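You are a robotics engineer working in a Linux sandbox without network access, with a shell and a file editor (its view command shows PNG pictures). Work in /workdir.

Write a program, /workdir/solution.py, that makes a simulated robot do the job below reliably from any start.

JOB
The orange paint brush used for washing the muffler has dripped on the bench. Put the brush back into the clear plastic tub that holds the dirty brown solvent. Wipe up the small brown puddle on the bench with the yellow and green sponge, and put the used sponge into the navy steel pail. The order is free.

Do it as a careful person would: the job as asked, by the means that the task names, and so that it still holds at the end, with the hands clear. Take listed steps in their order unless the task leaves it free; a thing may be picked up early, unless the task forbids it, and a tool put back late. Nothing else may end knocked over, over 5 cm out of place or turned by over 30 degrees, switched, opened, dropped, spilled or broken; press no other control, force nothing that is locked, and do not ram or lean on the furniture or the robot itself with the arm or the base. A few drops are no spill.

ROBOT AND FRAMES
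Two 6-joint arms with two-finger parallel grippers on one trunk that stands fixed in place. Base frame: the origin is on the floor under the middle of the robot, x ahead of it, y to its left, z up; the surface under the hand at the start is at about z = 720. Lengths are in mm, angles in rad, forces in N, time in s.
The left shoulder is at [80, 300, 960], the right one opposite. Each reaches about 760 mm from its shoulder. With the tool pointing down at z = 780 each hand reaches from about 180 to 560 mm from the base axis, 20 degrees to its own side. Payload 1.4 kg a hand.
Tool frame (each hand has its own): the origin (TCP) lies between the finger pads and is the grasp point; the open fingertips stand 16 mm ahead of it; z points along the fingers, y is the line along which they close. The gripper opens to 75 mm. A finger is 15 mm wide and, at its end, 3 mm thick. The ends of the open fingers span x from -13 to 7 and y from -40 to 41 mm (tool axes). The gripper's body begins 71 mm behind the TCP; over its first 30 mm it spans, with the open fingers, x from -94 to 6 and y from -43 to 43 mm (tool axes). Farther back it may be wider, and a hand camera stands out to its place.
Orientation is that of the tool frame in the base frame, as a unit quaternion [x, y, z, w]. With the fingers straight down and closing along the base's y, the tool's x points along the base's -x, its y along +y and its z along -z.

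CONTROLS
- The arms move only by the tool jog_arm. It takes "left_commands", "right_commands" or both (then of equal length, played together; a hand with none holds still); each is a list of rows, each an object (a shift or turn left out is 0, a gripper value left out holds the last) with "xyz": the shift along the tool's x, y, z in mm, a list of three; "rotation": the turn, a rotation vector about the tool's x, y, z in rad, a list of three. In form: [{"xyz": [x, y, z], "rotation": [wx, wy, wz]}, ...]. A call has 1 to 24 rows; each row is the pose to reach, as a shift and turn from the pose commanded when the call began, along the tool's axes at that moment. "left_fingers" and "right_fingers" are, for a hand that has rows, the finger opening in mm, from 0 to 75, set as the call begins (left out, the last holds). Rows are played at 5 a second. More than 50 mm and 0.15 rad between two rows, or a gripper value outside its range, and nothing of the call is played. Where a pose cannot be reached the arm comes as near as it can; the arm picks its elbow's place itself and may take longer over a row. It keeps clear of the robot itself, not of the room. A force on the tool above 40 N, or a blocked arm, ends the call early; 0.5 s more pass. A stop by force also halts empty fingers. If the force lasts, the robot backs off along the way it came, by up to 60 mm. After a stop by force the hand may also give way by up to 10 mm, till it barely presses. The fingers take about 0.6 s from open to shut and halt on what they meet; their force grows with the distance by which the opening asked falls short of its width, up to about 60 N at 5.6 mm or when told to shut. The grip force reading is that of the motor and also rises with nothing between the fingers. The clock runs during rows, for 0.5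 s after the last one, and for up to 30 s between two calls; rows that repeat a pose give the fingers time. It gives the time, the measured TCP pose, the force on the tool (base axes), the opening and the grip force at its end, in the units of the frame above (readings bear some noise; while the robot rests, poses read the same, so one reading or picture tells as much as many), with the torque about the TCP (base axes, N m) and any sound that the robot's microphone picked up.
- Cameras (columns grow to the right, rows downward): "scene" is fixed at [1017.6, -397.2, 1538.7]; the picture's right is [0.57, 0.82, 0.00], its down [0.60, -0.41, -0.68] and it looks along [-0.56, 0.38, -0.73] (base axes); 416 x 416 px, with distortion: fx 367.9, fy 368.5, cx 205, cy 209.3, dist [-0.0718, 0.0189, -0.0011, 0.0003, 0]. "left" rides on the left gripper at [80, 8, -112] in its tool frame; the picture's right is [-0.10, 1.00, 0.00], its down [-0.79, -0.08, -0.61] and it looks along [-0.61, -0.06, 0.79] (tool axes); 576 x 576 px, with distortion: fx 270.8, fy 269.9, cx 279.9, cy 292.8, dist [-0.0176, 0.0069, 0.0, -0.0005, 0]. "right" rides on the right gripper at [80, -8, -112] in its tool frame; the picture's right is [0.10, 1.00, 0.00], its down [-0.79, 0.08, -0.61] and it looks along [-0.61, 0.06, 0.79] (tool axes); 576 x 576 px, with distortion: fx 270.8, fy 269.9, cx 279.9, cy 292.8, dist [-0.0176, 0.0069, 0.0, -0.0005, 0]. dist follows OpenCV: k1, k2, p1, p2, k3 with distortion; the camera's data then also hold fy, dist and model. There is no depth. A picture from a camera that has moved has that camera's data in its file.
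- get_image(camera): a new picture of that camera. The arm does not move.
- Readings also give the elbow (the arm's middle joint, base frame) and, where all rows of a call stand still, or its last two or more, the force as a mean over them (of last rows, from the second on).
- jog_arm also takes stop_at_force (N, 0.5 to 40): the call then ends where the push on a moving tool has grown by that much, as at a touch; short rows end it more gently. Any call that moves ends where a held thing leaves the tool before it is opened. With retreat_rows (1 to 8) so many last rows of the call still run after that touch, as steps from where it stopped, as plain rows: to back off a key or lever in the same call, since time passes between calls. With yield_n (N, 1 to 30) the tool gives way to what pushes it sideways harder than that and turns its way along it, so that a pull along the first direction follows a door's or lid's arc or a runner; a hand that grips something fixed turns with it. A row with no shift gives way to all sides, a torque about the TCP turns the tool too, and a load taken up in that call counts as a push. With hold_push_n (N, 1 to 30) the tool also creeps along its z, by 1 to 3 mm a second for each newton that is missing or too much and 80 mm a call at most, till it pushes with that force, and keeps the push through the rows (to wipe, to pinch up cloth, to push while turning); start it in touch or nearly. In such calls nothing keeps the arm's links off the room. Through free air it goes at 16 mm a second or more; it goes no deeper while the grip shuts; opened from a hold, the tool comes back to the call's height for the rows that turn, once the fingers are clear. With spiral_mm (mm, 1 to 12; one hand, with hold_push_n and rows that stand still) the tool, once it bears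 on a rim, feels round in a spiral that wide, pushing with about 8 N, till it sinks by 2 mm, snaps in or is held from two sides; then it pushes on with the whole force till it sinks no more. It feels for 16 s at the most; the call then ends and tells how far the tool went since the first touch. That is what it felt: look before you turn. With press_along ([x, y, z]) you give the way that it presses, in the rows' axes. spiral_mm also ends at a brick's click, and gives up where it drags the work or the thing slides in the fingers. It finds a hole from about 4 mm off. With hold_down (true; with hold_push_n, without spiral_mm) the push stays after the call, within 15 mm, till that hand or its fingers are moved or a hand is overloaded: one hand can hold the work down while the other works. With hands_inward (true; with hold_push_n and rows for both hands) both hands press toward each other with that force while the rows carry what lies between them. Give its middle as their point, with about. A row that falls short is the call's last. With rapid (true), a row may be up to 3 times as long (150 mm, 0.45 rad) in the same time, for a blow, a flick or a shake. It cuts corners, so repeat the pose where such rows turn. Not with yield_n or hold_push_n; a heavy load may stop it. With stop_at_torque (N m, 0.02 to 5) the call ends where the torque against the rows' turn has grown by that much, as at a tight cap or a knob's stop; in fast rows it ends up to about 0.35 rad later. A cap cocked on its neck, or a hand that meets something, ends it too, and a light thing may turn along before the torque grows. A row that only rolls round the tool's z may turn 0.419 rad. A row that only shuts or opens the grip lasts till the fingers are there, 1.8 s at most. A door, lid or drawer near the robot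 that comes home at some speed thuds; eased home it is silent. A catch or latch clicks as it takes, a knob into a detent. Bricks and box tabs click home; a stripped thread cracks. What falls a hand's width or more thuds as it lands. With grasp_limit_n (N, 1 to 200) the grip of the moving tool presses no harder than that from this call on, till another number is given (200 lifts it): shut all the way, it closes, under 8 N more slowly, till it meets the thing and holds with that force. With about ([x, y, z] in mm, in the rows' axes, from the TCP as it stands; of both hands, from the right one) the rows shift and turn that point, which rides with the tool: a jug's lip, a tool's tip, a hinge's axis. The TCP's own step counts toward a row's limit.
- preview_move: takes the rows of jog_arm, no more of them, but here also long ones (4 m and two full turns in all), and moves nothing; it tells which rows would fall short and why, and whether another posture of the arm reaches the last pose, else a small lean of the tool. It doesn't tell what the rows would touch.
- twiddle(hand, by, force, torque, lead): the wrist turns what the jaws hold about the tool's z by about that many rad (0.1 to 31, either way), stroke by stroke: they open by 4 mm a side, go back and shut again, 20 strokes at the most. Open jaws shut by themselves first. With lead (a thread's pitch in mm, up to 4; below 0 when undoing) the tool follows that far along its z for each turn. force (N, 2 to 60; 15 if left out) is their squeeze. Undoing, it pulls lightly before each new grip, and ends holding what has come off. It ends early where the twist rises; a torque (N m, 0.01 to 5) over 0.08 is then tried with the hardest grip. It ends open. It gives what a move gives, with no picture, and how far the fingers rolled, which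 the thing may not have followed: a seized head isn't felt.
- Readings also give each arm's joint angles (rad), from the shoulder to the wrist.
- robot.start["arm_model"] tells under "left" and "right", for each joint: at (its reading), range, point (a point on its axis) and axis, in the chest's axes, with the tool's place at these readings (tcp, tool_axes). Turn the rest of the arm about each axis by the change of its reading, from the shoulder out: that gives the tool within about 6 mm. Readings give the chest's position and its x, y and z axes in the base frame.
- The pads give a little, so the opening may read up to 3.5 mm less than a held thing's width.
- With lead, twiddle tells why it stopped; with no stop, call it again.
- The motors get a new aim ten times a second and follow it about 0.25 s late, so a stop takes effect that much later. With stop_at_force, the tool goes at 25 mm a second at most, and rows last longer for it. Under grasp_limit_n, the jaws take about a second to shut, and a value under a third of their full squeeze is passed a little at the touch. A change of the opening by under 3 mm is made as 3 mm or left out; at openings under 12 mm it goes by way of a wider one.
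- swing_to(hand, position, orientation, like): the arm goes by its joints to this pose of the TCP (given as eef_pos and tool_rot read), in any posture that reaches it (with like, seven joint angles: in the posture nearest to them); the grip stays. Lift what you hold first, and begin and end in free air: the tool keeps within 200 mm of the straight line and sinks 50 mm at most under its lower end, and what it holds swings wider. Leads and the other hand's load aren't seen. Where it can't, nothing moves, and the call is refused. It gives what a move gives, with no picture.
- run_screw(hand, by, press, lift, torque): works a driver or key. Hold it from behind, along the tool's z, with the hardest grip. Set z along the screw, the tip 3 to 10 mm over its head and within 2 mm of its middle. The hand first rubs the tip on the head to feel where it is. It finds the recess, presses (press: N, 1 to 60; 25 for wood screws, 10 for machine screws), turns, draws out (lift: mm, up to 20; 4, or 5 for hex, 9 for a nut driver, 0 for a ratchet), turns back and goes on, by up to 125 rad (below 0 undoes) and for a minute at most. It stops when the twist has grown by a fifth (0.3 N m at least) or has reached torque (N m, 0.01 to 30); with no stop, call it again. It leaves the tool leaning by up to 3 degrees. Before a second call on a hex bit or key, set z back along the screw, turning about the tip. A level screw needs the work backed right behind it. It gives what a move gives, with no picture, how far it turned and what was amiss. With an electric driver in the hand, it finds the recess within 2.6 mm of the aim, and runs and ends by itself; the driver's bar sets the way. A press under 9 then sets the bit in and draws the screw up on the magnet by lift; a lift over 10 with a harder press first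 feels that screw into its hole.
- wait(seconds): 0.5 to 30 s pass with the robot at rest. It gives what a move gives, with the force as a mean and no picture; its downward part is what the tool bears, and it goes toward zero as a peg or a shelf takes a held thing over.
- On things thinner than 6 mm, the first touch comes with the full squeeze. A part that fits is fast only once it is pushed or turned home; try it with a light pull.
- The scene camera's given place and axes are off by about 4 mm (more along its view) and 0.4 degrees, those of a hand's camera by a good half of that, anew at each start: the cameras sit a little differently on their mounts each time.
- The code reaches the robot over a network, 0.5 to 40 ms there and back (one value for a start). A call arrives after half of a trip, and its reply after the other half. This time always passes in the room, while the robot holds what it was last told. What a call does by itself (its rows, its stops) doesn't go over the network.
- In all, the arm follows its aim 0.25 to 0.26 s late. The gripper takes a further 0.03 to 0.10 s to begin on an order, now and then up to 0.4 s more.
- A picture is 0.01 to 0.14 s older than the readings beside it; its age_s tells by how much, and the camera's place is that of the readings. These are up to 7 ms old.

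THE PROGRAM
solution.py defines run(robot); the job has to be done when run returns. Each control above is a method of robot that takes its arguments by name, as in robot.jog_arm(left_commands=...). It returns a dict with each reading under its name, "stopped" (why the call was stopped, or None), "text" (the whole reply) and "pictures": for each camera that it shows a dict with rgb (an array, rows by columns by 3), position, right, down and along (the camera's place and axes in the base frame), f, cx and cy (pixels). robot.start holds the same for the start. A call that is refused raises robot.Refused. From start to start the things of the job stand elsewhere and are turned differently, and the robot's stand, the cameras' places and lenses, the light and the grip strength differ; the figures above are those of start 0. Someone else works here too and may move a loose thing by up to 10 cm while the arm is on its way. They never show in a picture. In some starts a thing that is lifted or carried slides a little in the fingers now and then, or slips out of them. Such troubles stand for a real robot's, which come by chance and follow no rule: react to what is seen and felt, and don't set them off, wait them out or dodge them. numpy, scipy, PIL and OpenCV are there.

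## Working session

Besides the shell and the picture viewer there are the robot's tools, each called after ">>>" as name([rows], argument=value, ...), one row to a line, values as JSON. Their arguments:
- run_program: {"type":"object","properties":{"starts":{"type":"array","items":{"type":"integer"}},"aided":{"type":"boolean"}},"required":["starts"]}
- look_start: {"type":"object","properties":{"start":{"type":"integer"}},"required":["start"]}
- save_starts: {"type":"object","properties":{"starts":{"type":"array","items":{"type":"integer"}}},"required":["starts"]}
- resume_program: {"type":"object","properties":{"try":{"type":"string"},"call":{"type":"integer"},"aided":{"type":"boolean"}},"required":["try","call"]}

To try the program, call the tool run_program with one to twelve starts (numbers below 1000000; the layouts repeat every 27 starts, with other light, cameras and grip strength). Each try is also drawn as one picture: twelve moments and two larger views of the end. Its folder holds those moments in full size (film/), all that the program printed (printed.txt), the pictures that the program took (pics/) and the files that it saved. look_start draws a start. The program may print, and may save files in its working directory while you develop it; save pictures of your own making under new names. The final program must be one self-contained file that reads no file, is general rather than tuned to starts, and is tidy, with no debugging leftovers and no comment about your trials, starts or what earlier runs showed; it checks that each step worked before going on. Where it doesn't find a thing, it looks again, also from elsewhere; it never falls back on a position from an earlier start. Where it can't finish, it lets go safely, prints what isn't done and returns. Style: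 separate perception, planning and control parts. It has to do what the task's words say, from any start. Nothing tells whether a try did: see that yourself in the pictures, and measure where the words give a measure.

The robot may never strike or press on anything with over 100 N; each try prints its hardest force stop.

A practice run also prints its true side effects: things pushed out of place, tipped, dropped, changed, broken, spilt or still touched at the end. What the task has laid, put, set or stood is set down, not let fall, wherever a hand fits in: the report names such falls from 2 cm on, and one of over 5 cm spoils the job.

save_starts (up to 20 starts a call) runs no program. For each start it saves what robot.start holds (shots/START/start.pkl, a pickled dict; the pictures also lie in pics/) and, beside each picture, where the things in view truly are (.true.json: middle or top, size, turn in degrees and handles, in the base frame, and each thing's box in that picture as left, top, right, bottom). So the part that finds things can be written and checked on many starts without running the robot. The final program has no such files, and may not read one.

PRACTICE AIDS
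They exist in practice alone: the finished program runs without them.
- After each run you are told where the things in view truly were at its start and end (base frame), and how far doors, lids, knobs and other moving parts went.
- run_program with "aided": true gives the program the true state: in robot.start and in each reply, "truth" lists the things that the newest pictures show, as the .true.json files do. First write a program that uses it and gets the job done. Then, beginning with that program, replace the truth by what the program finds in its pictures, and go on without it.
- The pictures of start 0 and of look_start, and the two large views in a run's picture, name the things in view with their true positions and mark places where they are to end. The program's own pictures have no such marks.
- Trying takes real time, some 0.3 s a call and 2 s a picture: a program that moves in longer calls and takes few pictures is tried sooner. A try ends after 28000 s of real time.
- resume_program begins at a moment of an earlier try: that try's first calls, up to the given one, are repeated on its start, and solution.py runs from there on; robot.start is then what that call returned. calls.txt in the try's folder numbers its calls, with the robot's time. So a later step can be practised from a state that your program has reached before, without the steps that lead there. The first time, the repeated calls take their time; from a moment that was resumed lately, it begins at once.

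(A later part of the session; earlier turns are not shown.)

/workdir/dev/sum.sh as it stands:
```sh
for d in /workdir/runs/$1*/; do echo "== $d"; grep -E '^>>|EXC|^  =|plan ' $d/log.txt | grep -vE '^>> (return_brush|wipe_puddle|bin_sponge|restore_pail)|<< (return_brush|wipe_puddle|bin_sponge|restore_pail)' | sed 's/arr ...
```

```bash
cd /workdir && cat src/f_control.py && ./build.sh a-h dev/dbg.py && python -c "import solution"
```

```text
# ======================================================================================
# Control: the arms and the cameras
# ======================================================================================

class Setback(Exception):
    """A step has not worked out. The job then looks again and makes a new plan."""


class Impasse(Exception):
    """A step cannot be done, and trying again would not help."""


def read_tool(reading, hand):
    return pose(reading[hand + "_eef_pos"], Rotation.from_quat(reading[hand + "_tool_rot"]).as_matrix())


class Arm:
    """One arm. It is given true poses and turns them into the rows that its motors need."""

    MOST_ROWS, MOST_RESUMES = 24, 3
    EMPTY_WIDTH, EMPTY_FORCE = 6.0, 1.2

    def __init__(self, robot, hand, calibration):
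        self.robot, self.hand, self.calibration = robot, hand, calibration
        self.reading = robot.start
        self.command = read_tool(self.reading, hand)
        self.opening, self.held = FULL_OPENING, None

    @property
    def pose(self):
        return self.calibration.true_pose(self.hand, read_tool(self.reading, self.hand))

    @property
    def aim(self):
        return self.calibration.true_pose(self.hand, self.command)

    @property
    def joints(self):
        return solve_joints(self.hand, self.aim)[0]

    @property
    def width(self):
        return float(self.reading[self.hand + "_width"])

    @property
    def empty(self):
        return self.width < self.EMPTY_WIDTH or self.reading[self.hand + "_grip_force"] < self.EMPTY_FORCE

    @property
    def shape(self):
        return HandShape(self.hand, max(self.width, self.opening), self.held)

    @property
    def load(self):
        """The held thing in the base frame."""
        return Sighting(self.held.model, self.pose @ self.held.frame)

    @property
    def balls(self):
        return self.shape.whole(solve_joints(self.hand, self.pose)[0])

    def play(self, poses, **options):
        """Goes through closely spaced poses, and on from a stop for a slip while the fingers still feel their load."""
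        resumes = self.MOST_RESUMES
        while poses:
            part, poses = poses[:self.MOST_ROWS], poses[self.MOST_ROWS:]
            goals = [self.calibration.read_pose(self.hand, tool) for tool in part]
            steps = [difference(self.command, goal) for goal in goals]
            rows = [{"xyz": step[:3].tolist(), "rotation": step[3:].tolist()} for step in steps]
            self.reading = self.robot.jog_arm(**{self.hand + "_commands": rows}, **options)
            stopped = self.reading["stopped"]
            self.command = read_tool(self.reading, self.hand) if stopped else goals[-1]
            if self.held is not None and self.empty:
                raise Setback(f"the {self.held.model.name} has slipped out of the fingers")
            if stopped:
                if self.held is None or "held thing" not in stopped or resumes == 0:
                    raise Setback(f"the {self.hand} arm stopped: {stopped}")
                nearest = int(np.argmin([span(self.aim, tool) for tool in part]))
                poses, resumes = straight(self.aim, part[nearest], 16.0) + part[nearest:] + poses, resumes - 1

    def slide(self, *goals, step=16.0):
        """Goes in straight lines through the goals."""
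        chain = [self.aim, *goals]
        self.play([tool for a, b in zip(chain, chain[1:]) for tool in straight(a, b, step)] + chain[-1:])

    def nudge(self, shift, step=16.0):
        self.slide(shifted(self.aim, shift), step=step)

    def swing(self, waypoints):
        """Goes through joint waypoints, more gently with a load."""
        step = 32.0 if self.held is None else 22.0
        chain = [self.joints] + list(waypoints)
        fine = [tool_pose(self.hand, joints) for a, b in zip(chain, chain[1:]) for joints in joint_steps(a, b, 0.006)]
        poses = [self.aim]
        for tool, following in zip(fine, fine[1:]):
            if span(poses[-1], following) > step:
                poses.append(tool)
        self.play(poses[1:] + [fine[-1]] * 2)

    def miss(self, goal):
        return goal[:3, 3] - self.pose[:3, 3]

    def follow(self, goal, press=0.0):
        """Goes on to a goal, aiming beyond it by as much as the soft joints are trailing."""
        self.slide(shifted(goal, np.clip(self.miss(self.aim), -8.0, 8.0) - UP * press), step=8.0)

    def haul(self, goal, tolerance, step=10.0):
        """Goes level to a goal against friction, and makes up for what that has held the hand back."""
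        way = self.miss(goal) * LEVEL
        self.slide(shifted(goal, UP * (self.aim[2, 3] - goal[2, 3])), step=step)
        short = self.miss(goal) @ way / np.linalg.norm(way)
        if short > 65.0:
            raise Setback(f"something holds the {self.hand} hand back")
        if short > tolerance:
            self.nudge(way * short / np.linalg.norm(way), step)

    def ease(self, goal):
        """Takes the aim level back to a goal after a haul, so that the hand does not spring on when it is lifted."""
        self.nudge((goal[:3, 3] - self.aim[:3, 3]) * LEVEL, step=8.0)

    def fingers(self, opening, force=200.0):
        self.opening = float(opening)
        self.play([self.aim] * 3, grasp_limit_n=force, **{self.hand + "_fingers": self.opening})

    def open_to(self, opening):
        self.held = None
        if opening != self.opening:
            self.fingers(opening)

    @contextlib.contextmanager
    def lowered(self, goal, press=0.0):
        """Comes straight down to a goal, aiming press beyond it, and goes straight up again whatever happens."""
        top = self.aim[2, 3]
        try:
            self.follow(shifted(goal, UP * 15.0))
            self.follow(goal, press)
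            if self.miss(goal)[2] < -12.0:
                raise Setback(f"the {self.hand} hand has met something on its way down")
            yield
        finally:
            self.nudge(UP * (top + SAG - self.aim[2, 3]), step=10.0)


class Lookout:
    """Takes pictures, places them by the calibration and keeps the scene up to date with them."""

    RECENT = 9

    def __init__(self, robot, calibration, arms, scene):
        self.robot, self.calibration, self.arms, self.scene = robot, calibration, arms, scene
        self.views = []
        for camera in ("scene",) + HANDS:
            self._place(View(camera, robot.start["pictures"][camera]), True)
        for view in self.views:
            self._study(view)

    def look(self, camera):
        view = View(camera, self.robot.get_image(camera=camera)["pictures"][camera])
        self._place(view, camera in HANDS)
        self._study(view)
        return view

    def sights(self, name, hand):
        """Whether a thing now shows to that hand's camera or, if that has a poor view, to the fixed one."""
        found = self.look(hand).found.get(name)
        if found is not None and found.error < 5.0:
            return True
        return name in self.look("scene").found or found is not None

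    def drift(self, hand):
        """The level shift from where a hand's last picture puts it to where its motors do."""
        view = [view for view in self.views if view.camera == hand][-1]
        return np.clip((self.arms[hand].pose - self._tool_of(view))[:3, 3], -10.0, 10.0) * LEVEL

    def review(self):
        """Goes over all pictures again with what the calibration has learned since."""
        self.scene.lost.update(MODELS)
        for view in self.views:
            self._study(view)

    def _tool_of(self, view):
        return view.pose @ inverse(self.calibration.camera_mount(view.camera))

    def _place(self, view, calibrate):
        if view.camera in HANDS:
            tool = view.given @ inverse(self.calibration.mounts[view.camera])
            view.joints = solve_joints(view.camera, tool)[0]
            hide_own_hand(view, tool, self.arms[view.camera].width)
        view.pose = self.calibration.predict(view)
        for hand, arm in self.arms.items():
            if hand != view.camera:
                view.hide_balls(arm.balls)
        if calibrate:
            self.calibration.add(view)
            self.calibration.solve()
        self.views.append(view)
        for old in self.views[:-self.RECENT]:
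            old.colours, old.masks = None, {}

    def _study(self, view):
        arm = self.arms.get(view.camera)
        if arm is not None and arm.held is not None:
            self._study_load(view, arm)
        view.found = {}
        things = self.scene.things
        for name in (name for name in MODELS if name not in self.scene.away):
            last, pail = things.get(name), things.get("pail") if name != "pail" else None
            found = find_on_bench(name, view, last, pail) if last is None or last.on_bench else None
            if found is None and last is not None and arm is not None:
                found = find_near(view, last, ON_BENCH, pail)
            if found is not None and self.scene.note(found):
                view.found[name] = found

    def _study_load(self, view, arm):
        """Sees how the held thing sits in the fingers, then leaves its part of the picture aside."""
        tool = self._tool_of(view)
        load = Sighting(arm.held.model, tool @ arm.held.frame)
        if load.model.name == "brush":
            found = find_near(view, load, IN_HAND)
            if found is not None and found.apart(load) > 10.0:
                load, arm.held = found, Sighting(found.model, inverse(tool) @ found.frame)
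        view.hide(load.corners, grow=8)
```

>>> run_program(starts=[54024,54025,54026,81007,81008,81018,81020,81023,81011,81014,81021,81004])

```text
start 54024: the program ran to its end; ended at 375 s after 230 calls; force stops 0; side effects: none; picture: runs/043_start54024/film.png
truly, at the start (base frame, mm): orange paint brush middle [281.0, -92.0, 726.0], turned -91.0 degrees; clear plastic tub middle [345.0, 199.0, 749.0], turned -123.0 degrees; sponge middle [547.0, 123.0, 736.0]; navy steel pail middle [649.0, -183.0, 795.0], turned 153.0 degrees; chrome heat shield middle [675.0, 185.0, 728.0], turned -76.0 degrees; exhaust paint lid middle [675.0, 55.0, 722.0], turned -90.0 degrees
truly, at the end (base frame, mm): orange paint brush middle [332.0, 225.0, 761.0], turned -33.0 degrees; clear plastic tub middle [345.0, 199.0, 749.0], turned -123.0 degrees; sponge middle [634.0, -167.0, 740.0]; navy steel pail middle [647.0, -184.0, 795.0], turned 159.0 degrees; chrome heat shield middle [675.0, 185.0, 728.0], turned -76.0 degrees
t375 real998 pics76 [('STOP w38', 1), ('STOP w39', 1), ('the fingers have missed the sponge', 1), ('there is no way to work on the brush', 7)]

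start 54025: the program ran to its end; ended at 259 s after 184 calls; force stops 1, the hardest at 40 N; side effects: none; picture: runs/043_start54025/film.png
truly, at the start (base frame, mm): orange paint brush middle [401.0, -32.0, 726.0], turned -87.0 degrees; clear plastic tub middle [520.0, 303.0, 749.0], turned -31.0 degrees; sponge middle [621.0, 123.0, 736.0]; navy steel pail middle [631.0, -118.0, 795.0], turned -155.0 degrees; chrome heat shield middle [725.0, 285.0, 728.0], turned -76.0 degrees; exhaust paint lid middle [725.0, 155.0, 722.0], turned -90.0 degrees
truly, at the end (base frame, mm): orange paint brush middle [509.0, 282.0, 761.0], turned 61.0 degrees; clear plastic tub middle [520.0, 303.0, 749.0], turned -31.0 degrees; sponge middle [612.0, -110.0, 740.0]; navy steel pail middle [629.0, -122.0, 795.0], turned -151.0 degrees
t259 real837 pics60 [('STOP w41', 1), ('the left arm stopped: stopped in row 4 (left hand): the force on the t', 1)]

start 54026: the program ran to its end; ended at 446 s after 252 calls; force stops 0; side effects: none; picture: runs/043_start54026/film.png
truly, at the start (base frame, mm): orange paint brush middle [378.0, -260.0, 726.0], turned 117.0 degrees; clear plastic tub middle [403.0, 261.0, 749.0], turned 67.0 degrees; sponge middle [611.0, 215.0, 736.0]; navy steel pail middle [705.0, -123.0, 795.0], turned -107.0 degrees; chrome heat shield middle [725.0, 235.0, 728.0], turned -76.0 degrees; exhaust paint lid middle [725.0, 105.0, 722.0], turned -90.0 degrees
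truly, at the end (base frame, mm): orange paint brush middle [386.0, 273.0, 760.0], turned -20.0 degrees; clear plastic tub middle [403.0, 261.0, 749.0], turned 67.0 degrees; sponge middle [697.0, -147.0, 740.0]; navy steel pail middle [702.0, -121.0, 795.0], turned -110.0 degrees
Not done: the brush is not in the tub (there is no way to work on the brush).
t446 real1178 pics83 [('there is no way to work on the brush', 13)]

start 81007: the program ran to its end; ended at 250 s after 158 calls; force stops 0; side effects: none; picture: runs/043_start81007/film.png
truly, at the start (base frame, mm): orange paint brush middle [386.0, -115.0, 726.0], turned 1.0 degrees; clear plastic tub middle [462.0, 259.0, 749.0], turned -14.0 degrees; sponge middle [576.0, 59.0, 736.0]; navy steel pail middle [632.0, -188.0, 795.0], turned 51.0 degrees; chrome heat shield middle [675.0, 235.0, 728.0], turned -76.0 degrees; exhaust paint lid middle [675.0, 105.0, 722.0], turned -90.0 degrees; steel parts tray middle [810.0, 245.0, 734.0], turned -88.0 degrees
truly, at the end (base frame, mm): orange paint brush middle [457.0, 241.0, 760.0], turned 75.0 degrees; clear plastic tub middle [462.0, 259.0, 749.0], turned -14.0 degrees; sponge middle [607.0, -171.0, 740.0]; navy steel pail middle [629.0, -184.0, 795.0], turned 46.0 degrees; chrome heat shield middle [675.0, 235.0, 728.0], turned -76.0 degrees
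t250 real754 pics45 [('STOP w38', 1)]

start 81008: the program ran to its end; ended at 344 s after 241 calls; force stops 0; side effects: none; picture: runs/043_start81008/film.png
truly, at the start (base frame, mm): orange paint brush middle [390.0, -185.0, 726.0], turned 122.0 degrees; clear plastic tub middle [414.0, 203.0, 749.0], turned -144.0 degrees; sponge middle [591.0, 74.0, 736.0]; navy steel pail middle [588.0, -176.0, 795.0], turned 77.0 degrees; chrome heat shield middle [725.0, 235.0, 728.0], turned -76.0 degrees; exhaust paint lid middle [725.0, 105.0, 722.0], turned -90.0 degrees
truly, at the end (base frame, mm): orange paint brush middle [406.0, 218.0, 760.0], turned -52.0 degrees; clear plastic tub middle [414.0, 203.0, 749.0], turned -144.0 degrees; sponge middle [568.0, -166.0, 740.0]; navy steel pail middle [593.0, -170.0, 795.0], turned 78.0 degrees
t344 real1062 pics80 [('STOP w39', 1)]

start 81018: the program ran to its end; ended at 259 s after 165 calls; force stops 0; side effects: none; picture: runs/043_start81018/film.png
truly, at the start (base frame, mm): orange paint brush middle [395.0, -214.0, 726.0], turned -47.0 degrees; clear plastic tub middle [400.0, 287.0, 749.0], turned 139.0 degrees; sponge middle [578.0, 111.0, 736.0]; navy steel pail middle [672.0, -157.0, 795.0], turned 90.0 degrees; chrome heat shield middle [675.0, 285.0, 728.0], turned -76.0 degrees; exhaust paint lid middle [675.0, 155.0, 722.0], turned -90.0 degrees; copper exhaust gasket middle [750.0, 100.0, 722.0], turned -90.0 degrees; steel parts tray middle [810.0, 295.0, 734.0], turned -88.0 degrees
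truly, at the end (base frame, mm): orange paint brush middle [386.0, 270.0, 761.0], turned 52.0 degrees; clear plastic tub middle [400.0, 287.0, 749.0], turned 139.0 degrees; sponge middle [649.0, -141.0, 740.0]; navy steel pail middle [667.0, -160.0, 795.0], turned 92.0 degrees; chrome heat shield middle [675.0, 285.0, 728.0], turned -76.0 degrees; exhaust paint lid middle [675.0, 155.0, 722.0], turned -90.0 degrees
t259 real754 pics49

start 81020: the program ran to its end; ended at 286 s after 177 calls; force stops 0; side effects: none; picture: runs/043_start81020/film.png
truly, at the start (base frame, mm): orange paint brush middle [377.0, -312.0, 726.0], turned 104.0 degrees; clear plastic tub middle [396.0, 187.0, 749.0], turned -31.0 degrees; sponge middle [591.0, 80.0, 736.0]; navy steel pail middle [686.0, -225.0, 795.0], turned -124.0 degrees; chrome heat shield middle [725.0, 185.0, 728.0], turned -76.0 degrees; exhaust paint lid middle [725.0, 55.0, 722.0], turned -90.0 degrees
truly, at the end (base frame, mm): orange paint brush middle [385.0, 170.0, 760.0], turned 60.0 degrees; clear plastic tub middle [396.0, 187.0, 749.0], turned -31.0 degrees; sponge middle [663.0, -215.0, 740.0]; navy steel pail middle [686.0, -223.0, 795.0], turned -116.0 degrees
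t286 real791 pics51

start 81023: the program ran to its end; ended at 353 s after 201 calls; force stops 0; side effects: none; picture: runs/043_start81023/film.png
truly, at the start (base frame, mm): orange paint brush middle [471.0, -197.0, 726.0], turned 57.0 degrees; clear plastic tub middle [482.0, 211.0, 749.0], turned -65.0 degrees; sponge middle [679.0, 8.0, 736.0]; navy steel pail middle [766.0, -256.0, 795.0], turned -80.0 degrees; chrome heat shield middle [775.0, 185.0, 728.0], turned -76.0 degrees
truly, at the end (base frame, mm): orange paint brush middle [462.0, 201.0, 761.0], turned 27.0 degrees; clear plastic tub middle [482.0, 211.0, 749.0], turned -65.0 degrees; sponge middle [745.0, -240.0, 740.0]; navy steel pail middle [759.0, -260.0, 795.0], turned -75.0 degrees
t354 real994 pics50

start 81011: the program ran to its end; ended at 320 s after 242 calls; force stops 0; side effects: none; picture: runs/043_start81011/film.png
truly, at the start (base frame, mm): orange paint brush middle [338.0, -131.0, 726.0], turned 66.0 degrees; clear plastic tub middle [414.0, 176.0, 749.0], turned 113.0 degrees; sponge middle [587.0, 83.0, 736.0]; navy steel pail middle [534.0, -155.0, 795.0], turned -108.0 degrees; chrome heat shield middle [675.0, 235.0, 728.0], turned -76.0 degrees; exhaust paint lid middle [675.0, 105.0, 722.0], turned -90.0 degrees; steel parts tray middle [810.0, 245.0, 734.0], turned -88.0 degrees
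truly, at the end (base frame, mm): orange paint brush middle [394.0, 166.0, 761.0], turned 21.0 degrees; clear plastic tub middle [414.0, 176.0, 749.0], turned 113.0 degrees; sponge middle [506.0, -154.0, 740.0]; navy steel pail middle [534.0, -155.0, 795.0], turned -108.0 degrees; chrome heat shield middle [675.0, 235.0, 728.0], turned -76.0 degrees
t320 real976 pics84 [('STOP w0', 2), ('the brush has slipped out of the fingers', 2)]

start 81014: the program ran to its end; ended at 336 s after 219 calls; force stops 0; side effects: none; picture: runs/043_start81014/film.png
truly, at the start (base frame, mm): orange paint brush middle [411.0, -120.0, 726.0], turned 163.0 degrees; clear plastic tub middle [535.0, 270.0, 749.0], turned -99.0 degrees; sponge middle [635.0, 114.0, 736.0]; navy steel pail middle [661.0, -108.0, 795.0], turned 76.0 degrees; chrome heat shield middle [725.0, 285.0, 728.0], turned -76.0 degrees; exhaust paint lid middle [725.0, 155.0, 722.0], turned -90.0 degrees
truly, at the end (base frame, mm): orange paint brush middle [514.0, 275.0, 760.0], turned -9.0 degrees; clear plastic tub middle [535.0, 270.0, 749.0], turned -99.0 degrees; sponge middle [629.0, -99.0, 740.0]; navy steel pail middle [655.0, -106.0, 795.0], turned 74.0 degrees
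t336 real986 pics70

start 81021: the program ran to its end; ended at 365 s after 218 calls; force stops 0; side effects: none; picture: runs/043_start81021/film.png
truly, at the start (base frame, mm): orange paint brush middle [489.0, -264.0, 726.0], turned -137.0 degrees; clear plastic tub middle [514.0, 218.0, 749.0], turned 71.0 degrees; sponge middle [625.0, 4.0, 736.0]; navy steel pail middle [716.0, -202.0, 795.0], turned -129.0 degrees; chrome heat shield middle [725.0, 185.0, 728.0], turned -76.0 degrees; exhaust paint lid middle [725.0, 55.0, 722.0], turned -90.0 degrees
truly, at the end (base frame, mm): orange paint brush middle [491.0, 228.0, 761.0], turned -19.0 degrees; clear plastic tub middle [514.0, 218.0, 749.0], turned 71.0 degrees; sponge middle [702.0, -181.0, 740.0]; navy steel pail middle [713.0, -201.0, 795.0], turned -137.0 degrees
t365 real1018 pics58 [('the right hand has met something on its way down', 1)]

start 81004: the program ran to its end; ended at 349 s after 200 calls; force stops 0; side effects: none; picture: runs/043_start81004/film.png
truly, at the start (base frame, mm): orange paint brush middle [463.0, -213.0, 726.0], turned 127.0 degrees; clear plastic tub middle [511.0, 185.0, 749.0], turned 110.0 degrees; sponge middle [685.0, 56.0, 736.0]; navy steel pail middle [785.0, -157.0, 795.0], turned 175.0 degrees; chrome heat shield middle [775.0, 235.0, 728.0], turned -76.0 degrees
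truly, at the end (base frame, mm): orange paint brush middle [494.0, 177.0, 760.0], turned 19.0 degrees; clear plastic tub middle [511.0, 185.0, 749.0], turned 110.0 degrees; sponge middle [747.0, -160.0, 740.0]; navy steel pail middle [775.0, -164.0, 795.0], turned 180.0 degrees
t349 real956 pics56
```

```bash
cd /workdir && for s in 54024 54025 54026 81021; do dev/sum.sh 043_start$s 4500; done
```

```text
== /workdir/runs/043_start54024/
>> survey t0; = find_puddle 1639, [440.9, -19.9], [86., 98.];>> take brush t24; plan brush left, [290. , -75.9, 736.7], lean 5, cost 0.5; = drift [-0.1 -1.1];>> lean_brush t47; plan tub left, [325.2, 216.2, 782.2], lean 20, cost 0.0; plan tub left, [327.1, 227.8, 782.2], lean 20, cost 0.0; = drift [-0.2 3.4]; = find_anyhow None; = find_anyhow None;>> take brush t82; plan brush None;<< take EXC Setback there is no way to work on the brush;>> take brush t88; plan brush None;<< take EXC Setback there is no way to work on the brush;>> take brush t95; plan brush None;<< take EXC Setback there is no way to work on the brush;>> take brush t102; plan brush None;<< take EXC Setback there is no way to work on the brush;>> take brush t109; plan brush None;<< take EXC Setback there is no way to work on the brush;>> take brush t116; plan brush None;<< take EXC Setback there is no way to work on the brush;>> take brush t123; plan brush None;<< take EXC Setback there is no way to work on the brush;>> take sponge t130; plan sponge left, [544.6, 127.4, 747. ], lean 0, cost 0.0; = drift [ 0.3 -3.6];<< take EXC Setback the fingers have missed the sponge;>> take sponge t153; plan sponge left, [556.9, 116.8, 747.2], lean 5, cost 0.6; plan sponge left, [562.7, 113.6, 747.2], lean 15, cost 1.6; = drift [ 1.6 -3.1]; = wiping 1639 share 1.00 [96, 64, 64];>>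 wipe t173; = puddle_remains 0;>> lay t244;>> move_pail t264; plan pail right, [ 590.3, -195.7, 855.2], lean 25, cost 0.0; = drift [-0.1 -2.1];>> take sponge t289; plan sponge right, [363.2, -19.4, 748. ], lean 0, cost 0.0; = drift [-3. 0.9];>> lower_sponge t309; plan pail right, [ 516.2, -171.1, 926.2], lean 12, cost 7.4; = drift [ 0.4 -0.9]; = sponge_in_pail True;>> move_pail t348; plan pail right, [ 418.8, -240.9, 803. ], lean 50, cost 0.0; = drift [-0.4 -2.3];>> clear_hands t370;

== /workdir/runs/043_start54025/
>> survey t0; = find_puddle 1761, [480.9, 89.8], [ 88., 104.];>> take brush t24; plan brush left, [401.2, -8. , 736.2], lean 10, cost 1.0; = drift [-1.6 -1.7];>> lean_brush t44; plan tub left, [498.9, 277.1, 775.8], lean 10, cost 0.0; = drift [-0.5 2.1]; = find_anyhow [500.9 291.4 765.4] y63 a0.98 s1.00 e3.1, pitch -19, None;>> take sponge t72; plan sponge left, [607.7, 136.2, 744.2], lean 25, cost 2.5; = drift [0.3 0.1]; = wiping 1761 share 1.00 [96, 80, 64];>> wipe t87;<< wipe EXC Setback the left arm stopped: stopped in row 4 left hand: the force on the tool passed its limit at 40 N the readings are from after the stop; the commanded pose is now the measured one; = puddle_remains 0;>> lay t136;>> move_pail t156; plan pail right, [ 569.6, -129.5, 855.2], lean 25, cost 0.0; = drift [2.1 0.6];>> take sponge t180; plan sponge right, [377.6, 6.7, 748. ], lean 0, cost 0.0; = drift [-0.5 0.8];>> lower_sponge t197; plan pail right, [ 494.9, -111.1, 924.9], lean 12, cost 8.5; = drift [ 0.2 -0.4]; = sponge_in_pail True;>> move_pail t235; plan pail right, [ 410.8, -182.8, 803. ], lean 50, cost 0.0; = drift [-1.3 -1.4];>> clear_hands t255;

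== /workdir/runs/043_start54026/
>> survey t0; = find_puddle 1638, [478.9, 34.1], [88., 98.];>> take brush t24; plan brush right, [ 386.2, -275.5, 737. ], lean 0, cost 0.0; = drift [-1.1 0.3];>> lay t40;>> take brush t58; plan brush left, [398.1, 15. , 736.7], lean 5, cost 0.5; = drift [ 0.5 -1.6];>> lean_brush t76; plan tub left, [366.8, 274.5, 778.1], lean 15, cost 0.0; = drift [-1.3 -0.3]; = find_anyhow None; = find_anyhow None;>> take brush t110; plan brush None;<< take EXC Setback there is no way to work on the brush;>> take brush t118; plan brush None;<< take EXC Setback there is no way to work on the brush;>> take brush t125; plan brush None;<< take EXC Setback there is no way to work on the brush;>> take brush t132; plan brush None;<< take EXC Setback there is no way to work on the brush;>> take brush t139; plan brush None;<< take EXC Setback there is no way to work on the brush;>> take brush t146; plan brush None;<< take EXC Setback there is no way to work on the brush;>> take brush t153; plan brush None;<< take EXC Setback there is no way to work on the brush;>> take brush t160; plan brush None;<< take EXC Setback there is no way to work on the brush;>> take brush t168; plan brush None;<< take EXC Setback there is no way to work on the brush;>> take brush t176; plan brush None;<< take EXC Setback there is no way to work on the brush;>> take brush t183; plan brush None;<< take EXC Setback there is no way to work on the brush;>> take brush t191; plan brush None;<< take EXC Setback there is no way to work on the brush;>> take brush t199; plan brush None;<< take EXC Setback there is no way to work on the brush;>> clear_hands t207;>> take sponge t210; plan sponge left, [600.7, 214.9, 748.7], lean 6, cost 2.0; = drift [ 3.2 -2.2]; = wiping 1638 share 1.00 [72, 80, 48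];>> wipe t227; = puddle_remains 0;>> lay t307;>> move_pail t327; plan pail right, [ 642.9, -133.5, 852.3], lean 40, cost 0.0; = drift [ 1.7 -1.9];>> take sponge t355; plan sponge right, [369.3, -22.5, 748. ], lean 0, cost 0.0; = drift [-0.9 0.8];>> lower_sponge t376; plan pail right, [ 531.9, -205.8, 925.8], lean 12, cost 7.9; = drift [ 1.5 -2.7]; = sponge_in_pail True;>> move_pail t416; plan pail right, [ 420.4, -191.8, 803. ], lean 50, cost 0.0; = drift [-1.7 -0.8];>> clear_hands t440;

== /workdir/runs/043_start81021/
>> survey t0; = find_puddle 1623, [479.4, -18.6], [86., 98.];>> take brush t24; plan brush right, [ 490.4, -266. , 736.7], lean 5, cost 0.5; = drift [-1.3 0.6];>> lay t40;>> take brush t55; plan brush left, [382.7, 18.4, 735. ], lean 20, cost 2.0; = drift [-0.5 -1.5];>> lean_brush t73; plan tub left, [477.6, 228.4, 780.7], lean 0, cost 0.0; plan tub left, [476. , 229.8, 779.5], lean 5, cost 0.0; = drift [-0.7 0.5]; = find_anyhow [491.7 223.5 764.1] y-20 a0.99 s1.00 e2.4, pitch -19, None;>> drag_sponge t95; plan sponge left, [627.5, -9.7, 764.4], lean 30, cost 0.0; = drift [-0.9 -1.4];>> take sponge t123; plan sponge left, [525.1, 41.9, 747.3], lean 10, cost 1.0; = drift [-0.7 0.4]; = wiping 1623 share 1.00 [72, 64, 56, 48];>> wipe t138; = puddle_remains 0;>> lay t225;>> move_pail t244; plan pail right, [ 652.4, -215.8, 853.4], lean 35, cost 0.0; = drift [ 0.6 -0.1];<< move_pail EXC Setback the right hand has met something on its way down;>> move_pail t261; plan pail right, [ 656.3, -216. , 852.3], lean 40, cost 0.0; = drift [-0.3 -1.3];>> take sponge t280; plan sponge right, [402. , -23.5, 748. ], lean 0, cost 0.0; = drift [-1.6 1. ];>> lower_sponge t298; plan pail right, [ 528.7, -191.7, 927. ], lean 12, cost 6.9; = drift [-0.3 -0.1]; = sponge_in_pail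 True;>> move_pail t339; plan pail right, [ 431. , -246.6, 803. ], lean 50, cost 0.0; = drift [-1.7 0.4];>> clear_hands t360;
```

```bash
cd /workdir && cat src/h_job.py src/g_skills.py
```

```text
# ======================================================================================
# The job
# ======================================================================================

class Job:
    """The steps of the job. Each does what is needed next, and returns True once it has seen that it is done."""

    TURNS = 16
    WIPING_PASSES = 5

    def __init__(self, robot):
        self.robot, self.worker = robot, Worker(robot)
        self.scene, self.lookout = self.worker.scene, self.worker.lookout
        self.survey_left = [(hand, tool) for part in (slice(3), slice(3, None))
                            for hand in HANDS for tool in list(survey_poses(hand))[part]]
        self.unwiped, self.passes, self.fresh_grasp = None, 0, False
        self.most_fall = GENTLE_FALL

    def attempt(self, step):
        """Repeats a step till it is done. Returns None then, or else what stood in its way."""
        trouble = "it could not be confirmed"
        for _ in range(self.TURNS):
            try:
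                if step():
                    return None
            except Impasse as impasse:
                return str(impasse)
            except (Setback, self.robot.Refused) as setback:
                trouble = str(setback)
                for arm in self.worker.arms.values():
                    with contextlib.suppress(Setback, self.robot.Refused):
                        self.worker.recover(arm)
        return trouble

    def survey(self):
        """Looks the bench over from several sides, till the things and the puddle have been found."""
        scene = self.scene
        while self.survey_left:
            self.worker.view_from(*self.survey_left.pop(0))
            if len(self.survey_left) <= 6:
                self.lookout.review()
                scene.bench = BenchOutline(self.worker.calibration)
                scene.puddle = find_puddle(self.lookout.views, list(scene.things.values()), scene.bench)
                if scene.puddle is not None and not scene.lost:
                    break
        self.unwiped = scene.puddle
        return True

    def set_aside(self, arm, serves=None, others=()):
        """Lays the held thing on the bench, if possible at a place for which serves(thing) holds."""
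        model = arm.held.model
        tool = None
        if serves is not None:
            tool = plan_resting(arm.hand, arm.held, self.scene, lambda frame: serves(Sighting(model, frame)), others)
        if tool is None:
            tool = plan_resting(arm.hand, arm.held, self.scene, lambda frame: True)
        if tool is None:
            raise Setback(f"there is no free place for the {model.name}")
        self.worker.lay(arm, tool)

    def return_brush(self):
        """Takes the brush and leans it in the tub; where the grasp does not serve, by way of the bench."""
        worker, scene = self.worker, self.scene
        tub = worker.search("tub")
        hand = nearer_hand(tub.place)
        if worker.holder("brush") is None:
            if "brush" in scene.away:
                return self.check_brush(hand)
            if brush_in_tub(worker.search("brush"), tub):
                scene.away.add("brush")
                return True
            worker.take("brush", lambda: brush_grasp(hand, scene))
        arm = worker.holder("brush")
        if plan_tub(arm.hand, arm.held, scene) is None:
            self.set_aside(arm, lambda brush: cost_of(brush_for_tub(hand, brush, scene)) <= 3.0)
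        else:
            worker.lean_brush(arm)
        return False

    def check_brush(self, hand):
        """Looks from two sides whether the brush lies in the tub."""
        worker, scene = self.worker, self.scene
        views = list(worker.views_of(hand, scene.things["tub"].place + UP * 30.0, (0.7, -0.7)))
        brush = find_anyhow("brush", views, [scene.things["brush"].frame]) if views else None
        if brush is None:
            worker.expect(scene.things["brush"])
            return False
        scene.things["brush"] = brush
        if not brush_in_tub(brush, scene.things["tub"]):
            scene.away.discard("brush")
        return "brush" in scene.away

    def wipe_puddle(self):
        """Wipes and looks in turn till no stain shows, with a new grasp where the old one does not reach."""
        worker, scene = self.worker, self.scene
        if scene.puddle is None:
            raise Impasse("no puddle has been found")
        arm = worker.holder("sponge")
        if self.unwiped is None:
            self.unwiped = self.check_puddle(arm)
        if len(self.unwiped) == 0:
            return True
        if self.passes >= self.WIPING_PASSES:
            raise Impasse("a stain remains")
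        if arm is None:
            self.fetch_sponge()
            return False
        plan = WipingPlan(arm.hand, arm.held, scene, self.unwiped)
        if plan.share > (0.0 if self.fresh_grasp else 0.6):
            self.unwiped, self.fresh_grasp = None, False
            worker.wipe(arm, plan)
            self.passes += 1
        else:
            self.passes += self.fresh_grasp
            self.set_aside(arm)
        return False

    def fetch_sponge(self):
        """Takes the sponge for wiping, or first draws it nearer if it is hard to grasp."""
        worker, scene = self.worker, self.scene
        sponge = worker.search("sponge")
        if sponge_hardness(sponge, scene) > HARD_GRASP and plan_drag(sponge, scene) is not None:
            worker.drag_sponge()
        else:
            worker.take("sponge", lambda: sponge_for_wiping(scene.things["sponge"], scene, self.unwiped))
            self.fresh_grasp = True

    def check_puddle(self, arm):
        """Points all over what is left of the puddle; all of it if its place cannot be seen."""
        puddle = self.scene.puddle
        middle, views = np.append(puddle.mean(axis=0), BENCH), []
        hand = nearer_hand(middle) if arm is None else arm.hand
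        for view in self.worker.views_of(hand, middle, (0.6, -0.6, 0.0, 1.2)):
            views.append(view)
            remains = puddle_remains(views, list(self.scene.things.values()), puddle) if len(views) > 1 else None
            if remains is not None:
                return remains
        return puddle

    def scene_for_sponge(self):
        """The scene with the pail where a hand can reach down to its floor."""
        pail = self.worker.search("pail")
        hand = nearer_hand(pail.place)
        if np.linalg.norm((pail.place - arm_base(hand))[:2]) < 520.0:
            return self.scene
        place = first(pail_places(hand, self.scene))
        return self.scene if place is None else self.scene.imagine(pail.model, pose(place))

    def bin_sponge(self):
        """Sets the sponge down in the pail, which is first drawn nearer if it stands too far out."""
        worker, scene = self.worker, self.scene
        hand = nearer_hand(worker.search("pail").place)
        arm = worker.holder("sponge")
        if arm is None and "sponge" in scene.away | scene.lost and self.check_sponge(hand):
            return True
        if arm is not None and cost_of(plan_lowering(arm.hand, arm.held, scene)) <= self.most_fall:
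            worker.lower_sponge(arm)
            return False
        ready = self.scene_for_sponge()
        if arm is not None:
            self.set_aside(arm, lambda sponge: sponge_for_pail(hand, sponge, ready, GENTLE_FALL) is not None,
                           [Drum(ready.things["pail"].frame)])
        elif ready is not scene:
            worker.search("sponge")
            worker.move_pail(ready.things["pail"].place)
        else:
            worker.take("sponge", lambda: sponge_for_pail(hand, scene.things["sponge"], scene, GENTLE_FALL)
                        or sponge_for_pail(hand, scene.things["sponge"], scene, MOST_FALL))
            self.most_fall = MOST_FALL
        return False

    def check_sponge(self, hand):
        """Looks whether the sponge lies in the pail."""
        scene = self.scene
        views = self.worker.views_of(hand, scene.things["pail"].place + UP * 60.0, (0.0, 0.8))
        if any(sponge_in_pail(view, scene.things["pail"]) for view in views):
            scene.things.pop("sponge", None)
            scene.away.add("sponge")
            return True
        if "sponge" in scene.away:
            self.worker.expect(Sighting(MODELS["sponge"][0], scene.things["pail"].frame))
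        return False

    def restore_pail(self):
        home = self.scene.pail_home
        if home is None or np.linalg.norm(self.worker.search("pail").place - home) < 20.0:
            return True
        self.worker.move_pail(home)
        return False

    def clear_hands(self):
        for arm in self.worker.arms.values():
            if arm.held is not None:
                self.set_aside(arm)
        for hand in HANDS:
            self.worker.park(hand)
        return True


def run(robot):
    job = Job(robot)
    for step, undone in ((job.survey, "the bench has not been looked over"),
                         (job.return_brush, "the brush is not in the tub"),
                         (job.wipe_puddle, "the puddle is not wiped up"),
                         (job.bin_sponge, "the sponge is not in the pail"),
                         (job.restore_pail, "the pail is not back in its place"),
                         (job.clear_hands, "the hands are not clear")):
        trouble = job.attempt(step)
        if trouble is not None:
            print(f"Not done: {undone} ({trouble}).")
            job.attempt(job.clear_hands)
# ======================================================================================
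# Control: skills made of looks and motions
# ======================================================================================

GRIP_FORCE = {"brush": 30.0, "sponge": 10.0}
SQUEEZED = {"brush": 0.0, "sponge": 0.65}
TOUCHING, WIPING, DRAGGING = 4.0, 12.0, 24.0
SHEDDING = 20.0


class Worker:
    """The robot's skills. The soft arms press by aiming beyond what they touch."""

    def __init__(self, robot):
        start = robot.start
        self.calibration = Calibration(
            {hand: inverse(read_tool(start, hand)) @ View(hand, start["pictures"][hand]).given for hand in HANDS})
        self.arms = {hand: Arm(robot, hand, self.calibration) for hand in HANDS}
        self.scene = Scene()
        self.lookout = Lookout(robot, self.calibration, self.arms, self.scene)

    def holder(self, name):
        return first(arm for arm in self.arms.values() if arm.held is not None and arm.held.model.name == name)

    def travel(self, arm, goal):
        """Goes to a pose in free air, with an eye on the pail where the way leads close by it."""
        other = self.arms[opposite(arm.hand)]
        route = plan_route(arm.shape, arm.joints, solve_joints(arm.hand, goal)[0],
                           self.scene.obstacles() + [Floor(), Cluster(other.balls)])
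        if route is None:
            raise Setback("there is no free way")
        pail = self.scene.things.get("pail")
        for count, stage in enumerate(split_route(arm.shape, arm.joints, route, pail)):
            if count > 0:
                self.lookout.look("scene")
                if self.scene.things["pail"].apart(pail) > 20.0:
                    raise Setback("the pail has moved")
            arm.swing(stage)
        if np.linalg.norm(arm.miss(goal)) > 35.0:
            arm.command = read_tool(arm.reading, arm.hand)
            raise Setback(f"the {arm.hand} arm has fallen short")

    def rise(self, arm):
        above = hover(arm.shape, arm.aim, 45.0, self.scene.obstacles())
        if above is not None:
            arm.slide(above)

    def park(self, hand):
        arm, goal = self.arms[hand], parking_pose(hand)
        if np.linalg.norm(arm.miss(goal)) > 30.0:
            self.travel(arm, goal)

    def use(self, hand):
        """The arm of that hand, once the other one is out of its way."""
        self.park(opposite(hand))
        return self.arms[hand]

    def view_from(self, hand, tool):
        self.travel(self.use(hand), tool)
        return self.lookout.look(hand)

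    def views_of(self, hand, point, rolls=(0.0,)):
        """Pictures of a point, one for each roll of the hand for which there is room."""
        for roll in rolls:
            tool = overlook(self.arms[hand].shape, point, self.scene, roll)
            if tool is not None:
                yield self.view_from(hand, tool)

    def search(self, name):
        """Makes sure of where a thing is: looks from the fixed camera, over its likely places and all about."""
        things = self.scene.things

        def views():
            last = things.get(name)
            yield self.lookout.look("scene")
            for thing in filter(None, dict.fromkeys((things.get(name), last))):
                yield from self.views_of(nearer_hand(thing.place), thing.place, (0.0, 0.8, -0.8))
            for hand in HANDS:
                for tool in survey_poses(hand):
                    yield self.view_from(hand, tool)

        if name not in self.scene.lost:
            return things[name]
        seen = []
        for view in views():
            seen = [view] + seen[:2] if view.camera in HANDS else seen
            if name in self.scene.lost and name in OPENING and len(seen) == 3:
                found = find_anyhow(name, seen)
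                if found is not None:
                    self.scene.note(found)
            if name not in self.scene.lost:
                return things[name]
        raise Impasse(f"the {name} is nowhere to be seen")

    def close_in(self, name, plan):
        """Brings a hand over a thing in steps, till it is seen where the plan has it. Returns the arm and the move.

        Where the thing does not show, the hand steps back to look; if it has not moved, the hand was hiding it.
        Where there is no plan, the thing may have been seen wrongly, so it gets a closer look before the next turn.
        """
        move, thing, hidden = None, self.search(name), False
        for step in range(8):
            move = move or plan()
            if move is None:
                list(self.views_of(nearer_hand(thing.place), thing.place, (0.5, -0.5)))
                raise Setback(f"there is no way to work on the {name}")
            arm = self.use(move.hand)
            held, low = arm.held, shifted(move.tool, UP * move.rise)
            if held is None:
                arm.open_to(move.opening)
            high, way = hover(arm.shape, low, 50.0, self.scene.obstacles()), difference(arm.aim, low)
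            close = high is None or step > 0 and np.linalg.norm(way[:3]) < 110.0 and np.linalg.norm(way[3:]) < 0.4
            self.travel(arm, low if close else high)
            if not self.lookout.sights(name, move.hand) and close and not hidden:
                self.scene.lost.add(name)
                close, hidden = False, self.search(name).apart(thing) < 15.0
            seen = self.scene.things[name]
            changed = seen.model is not thing.model or seen.apart(thing) > 7.0 or arm.held is not held
            move, thing = None if changed else move.carried(thing.motion_to(seen)), seen
            if close and not changed:
                drift = pose(self.lookout.drift(arm.hand))
                seen.frame = drift @ seen.frame
                return arm, move.carried(drift)
        raise Setback(f"the {name} does not stay in place")

    @staticmethod
    def grip(arm, thing):
        """Shuts the fingers on a thing; on the sponge only part of the way, or else it would fold and slide out."""
        with contextlib.suppress(Setback):
            arm.fingers(SQUEEZED[thing.model.name] * thing.size[1], GRIP_FORCE[thing.model.name])

    def take(self, name, plan):
        arm, grasp = self.close_in(name, plan)
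        with arm.lowered(grasp.tool, TOUCHING if name == "brush" else 0.0):
            self.grip(arm, grasp.held)
            if arm.empty or arm.width > grasp.opening - 10.0:
                arm.open_to(grasp.opening)
                self.scene.lost.add(name)
                raise Setback(f"the fingers have missed the {name}")
            arm.held = held_as(self.scene.things.pop(name), arm.pose)
            self.scene.away.add(name)
        self.lookout.look(arm.hand)
        return arm

    def expect(self, thing):
        """Notes that a thing which was away should now lie about there on the bench."""
        model = thing.model
        self.scene.things[model.name] = Sighting(model, flat_pose(*thing.place[:2], yaw_of(thing.frame), model.rest))
        self.scene.away.discard(model.name)
        self.scene.lost.add(model.name)

    def recover(self, arm):
        """Takes note if the held thing has left the fingers, and lifts a hand that has stopped close to the bench."""
        if arm.held is not None:
            load = arm.load
            self.grip(arm, load)
            if arm.empty:
                arm.open_to(OPENING[load.model.name])
                self.expect(load)
        if clearance(arm.shape.tips(arm.pose), [Floor()]) < 2 * SAG:
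            self.rise(arm)

    @staticmethod
    def let_go(arm):
        """Opens the fingers. A sponge may cling to one of them, so they are shut just above it, which sheds it."""
        name, bottom = arm.held.model.name, arm.aim
        rise = BENCH + PAIL_FLOOR + arm.held.size[2] + 8.0 + SAG - apply(bottom, PAD)[2]
        for _ in range(3 if name == "sponge" else 0):
            arm.open_to(OPENING[name])
            arm.nudge(UP * max(rise, 0.0), step=10.0)
            arm.fingers(SHEDDING, GRIP_FORCE[name])
            if arm.width < SHEDDING + 5.0:
                break
            arm.slide(bottom)
        arm.open_to(OPENING[name])

    def lay(self, arm, tool):
        """Sets the held thing down on the bench."""
        name, low = arm.held.model.name, shifted(tool, UP * STRAIGHT_DOWN)
        self.use(arm.hand)
        self.travel(arm, low)
        self.lookout.look(arm.hand)
        if not can_set_down(arm.shape, tool, self.scene.obstacles(), 4.0):
            raise Setback(f"the place for the {name} is no longer free")
        with arm.lowered(tool, TOUCHING):
            self.expect(arm.load)
            self.let_go(arm)
        self.rise(arm)
        self.lookout.look(arm.hand)

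    def drag_sponge(self):
        arm, move = self.close_in("sponge", lambda: plan_drag(self.scene.things["sponge"], self.scene))
        sponge = self.scene.things["sponge"]
        with arm.lowered(move.tool, DRAGGING):
            self.expect(Sighting(sponge.model, shifted(sponge.frame, move.path[0][:3, 3] - move.tool[:3, 3])))
            arm.haul(move.path[0], 8.0)
            arm.ease(move.path[0])
        self.rise(arm)
        self.lookout.look(arm.hand)

    def wipe(self, arm, plan):
        """Rubs the held sponge to and fro along each stroke."""
        self.use(arm.hand)
        for stroke in plan.strokes:
            self.travel(arm, shifted(stroke.tool, UP * stroke.rise))
            self.lookout.look(arm.hand)
            if not plan.is_free(stroke, self.scene):
                raise Setback("the way over the puddle is no longer free")
            with arm.lowered(stroke.tool, WIPING):
                origin = arm.aim
                for goal in (stroke.path[0], stroke.tool):
                    arm.haul(goal, 6.0, step=12.0)
                arm.slide(origin)

    def lean_brush(self, arm):
        """Leans the held brush in the tub."""
        _, move = self.close_in("tub", lambda: plan_tub(arm.hand, arm.held, self.scene))
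        with arm.lowered(move.tool, TOUCHING / 2):
            self.scene.things["brush"] = arm.load
            arm.open_to(min(move.opening, arm.width + 20.0))

    def move_pail(self, goal):
        """Slides the pail to a place, and notes where it stood before the robot first touched it."""
        hand, pail = nearer_hand(goal), self.search("pail")

        def plan():
            if self.scene.things["pail"].apart(pail) > 25.0:
                raise Setback("the pail has moved")
            return plan_pail_move(hand, self.scene, goal)

        arm, move = self.close_in("pail", plan)
        if self.scene.pail_home is None:
            self.scene.pail_home = self.scene.things["pail"].place
        way = move.path[0][:3, 3] - move.tool[:3, 3]
        with arm.lowered(move.tool):
            self.expect(Sighting(MODELS["pail"][0], pose(goal)))
            arm.haul(move.path[0], 5.0, step=8.0)
            arm.ease(shifted(move.path[0], -way * 14.0 / np.linalg.norm(way)))
        self.rise(arm)
        self.lookout.look(hand)

    def lower_sponge(self, arm):
        """Lowers the held sponge to the pail's floor, lets go and comes out by the same way."""
        _, move = self.close_in("pail", lambda: plan_lowering(arm.hand, arm.held, self.scene))
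        gone = [arm.aim]
        try:
            for tool in move.path[:1] + move.path[1::2]:
                arm.follow(tool)
                if arm.miss(tool)[2] < -20.0:
                    raise Setback("the hand has met something on its way into the pail")
                gone.append(arm.aim)
            self.let_go(arm)
        finally:
            arm.slide(*[tool for tool in gone[::-1] if tool[2, 3] > arm.aim[2, 3]], step=10.0)
            self.rise(arm)
```

```bash
cd /workdir && grep -n -B14 -A22 'find_anyhow None' runs/043_start54026/log.txt | cut -c1-330 | head -80; ls runs/043_start54026/pics | head -70 | tr '\n' ' '
```

```text
65-    l t82.5 close_in>close_in>travel>swing n4 R2.5 pos [366.2 275.8 859.9] err [ 2.3 -1.9  3.8] F [0.1, -0.9, -0.2] w 16.1 g 27.0  
66-  LOOK 16 left R1.9/2.9 tub [394.7 267.7 720. ] y158 a1.00 s0.26 e3.7
67-      held brush [-18.2   0.   11.3] pitch 5.0 load [378.8 269.7 845.2] truth {}
68-  = drift [-1.3 -0.3]
69-    l t85.7 __enter__>lowered>follow>slide n10 R4.5 pos [360.9 280.2 792.6] err [ 3.2 -2.7  3.3] F [1.1, -0.4, 0.9] w 16.1 g 27.1  
70-    l t87.0 __enter__>lowered>follow>slide n4 R4.0 pos [360.  280.5 778. ] err [ 3.2 -3.1  5.2] F [2.1, -1.3, 3.2] w 16.1 g 27.1  
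71-    l t88.3 g>lean_brush>open_to>fingers n3 R3.2 pos [358.7 281.1 777. ] err [ 1.8 -2.5  4.2] F [0.0, -1.5, 2.1] w 36.1 g 0.0  
72-    l t91.0 __exit__>lowered>nudge>slide n11 R4.2 pos [354.4 282.4 862. ] err [-2.4 -1.2 -5. ] F [-0.7, 0.0, -1.9] w 36.1 g 0.0  
73-<< return_brush False
74->> return_brush t91
75-    l t93.6 views_of>view_from>travel>swing n10 R4.8 pos [402.7 276.2 895.5] err [-3.2  0.2 -4.4] F [-0.6, 0.0, -2.1] w 36.1 g 0.0  
76-  LOOK 17 left R1.6/2.8 sponge [604.4 216.  736. ] y101 a1.00 s0.65 e3.4
77-    l t97.4 views_of>view_from>travel>swing n13 R4.9 pos [403.2 257.4 896.3] err [-0.7  0.9 -3.6] F [2.4, 0.3, -0.1] w 36.1 g 0.0  
78-  LOOK 18 left R2.5/3.2 sponge [585.3 218.9 736. ] y104 a1.00 s0.46 e4.1
79:  = find_anyhow None
80-<< return_brush False
81->> return_brush t97
82-  LOOK 19 scene R2.3/2.4 pail [ 697.  -117.7  720. ] y169 a0.99 s1.00 e3.4 | sponge [601.5 218.2 736. ] y102 a1.00 s1.00 e5.2
83-    l t100.5 views_of>view_from>travel>swing n7 R2.5 pos [389.2 273.4 874.9] err [ 0.5 -0.2 -1. ] F [3.4, -0.4, -0.8] w 36.1 g 0.0  
84-  LOOK 20 left R1.6/2.5 sponge [603.7 219.1 736. ] y101 a1.00 s0.61 e4.1
85-    l t103.4 views_of>view_from>travel>swing n8 R3.8 pos [385.2 283.7 873.5] err [ 0.1 -1.2 -2.4] F [2.3, -0.2, -2.3] w 36.1 g 0.0  
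86-  LOOK 21 left R1.6/2.4 sponge [602.9 217.7 736. ] y102 a0.99 s0.89 e3.2
87-    l t107.7 views_of>view_from>travel>swing n15 R5.2 pos [383.8 263.4 873.1] err [ 0.5  0.2 -2.8] F [2.8, -0.8, -0.8] w 36.1 g 0.1  
88-  LOOK 22 left R1.8/2.7 sponge [597.  205.5 736. ] y103 a1.00 s0.56 e3.8
89:  = find_anyhow None
90-    l t110.1 views>view_from>travel>swing n4 R3.4 pos [398.1 192.7 924.3] err [-1.9  2.7 -5.7] F [-1.3, 1.1, -1.3] w 36.1 g 0.1  
91-  LOOK 23 left R1.4/2.2 brush [385.  274.4 726. ] y-19 a0.93 s0.57 e2.4 | sponge [601.7 218.2 736. ] y102 a1.00 s1.00 e2.8
92->> take brush t110
93-  plan brush None 0.2s
94-    l t114.2 views_of>view_from>travel>swing n13 R5.7 pos [400.4 278.8 880.8] err [ 1.6 -1.9  4.9] F [0.0, 0.0, 2.0] w 36.1 g 0.0  
95-  LOOK 24 left R2.8/3.6 sponge [600.8 217.5 736. ] y103 a1.00 s0.38 e4.6
96-    l t117.6 views_of>view_from>travel>swing n10 R4.8 pos [399.7 266.9 877.5] err [2.  0.7 1.6] F [-0.5, 1.0, 1.0] w 36.1 g 0.1  
97-  LOOK 25 left R1.7/2.5 
98-<< take EXC Setback there is no way to work on the brush
99-<< return_brush EXC Setback there is no way to work on the brush
100->> return_brush t118
101->> take brush t118
102-  plan brush None 0.2s
103-    l t121.2 views_of>view_from>travel>swing n10 R4.1 pos [398.6 279.5 877.4] err [-0.2 -1.1  1.5] F [1.8, 0.5, 0.9] w 36.1 g 0.1  
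104-  LOOK 26 left R2.1/2.9 sponge [599.8 216.8 736. ] y102 a1.00 s0.39 e4.3
105-    l t124.6 views_of>view_from>travel>swing n10 R4.1 pos [397.7 266.6 877.5] err [0.1 0.5 1.6] F [-1.5, 1.0, 1.3] w 36.1 g 0.0  
106-  LOOK 27 left R1.5/2.3 
107-<< take EXC Setback there is no way to work on the brush
108-<< return_brush EXC Setback there is no way to work on the brush
109->> return_brush t125
110->> take brush t125
111-  plan brush None 0.2s
000_left.json 000_left.png 000_right.json 000_right.png 000_scene.json 000_scene.png 004_left.json 004_left.png 006_left.json 006_left.png 009_left.json 009_left.png 013_right.json 013_right.png 015_right.json 015_right.png 018_right.json 018_right.png 022_right.json 022_right.png 024_right.json 024_right.png 030_right.json 030_right.png 034_right.json 034_right.png 042_right.json 042_right.png 047_left.json 047_left.png 050_left.json 050_left.png 056_left.json 056_left.png 059_left.json 059_left.png 061_left.json 061_left.png 069_left.json 069_left.png 072_left.json 072_left.png 073_scene.json 073_scene.png 075_left.json 075_left.png 077_left.json 077_left.png 080_left.json 080_left.png 082_left.json 082_left.png 085_left.json 085_left.png 087_left.json 087_left.png 090_left.json 090_left.png 092_left.json 092_left.png 095_left.json 095_left.png 097_left.json 097_left.png 100_left.json 100_left.png 102_left.json 102_left.png 105_left.json 105_left.png 
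```

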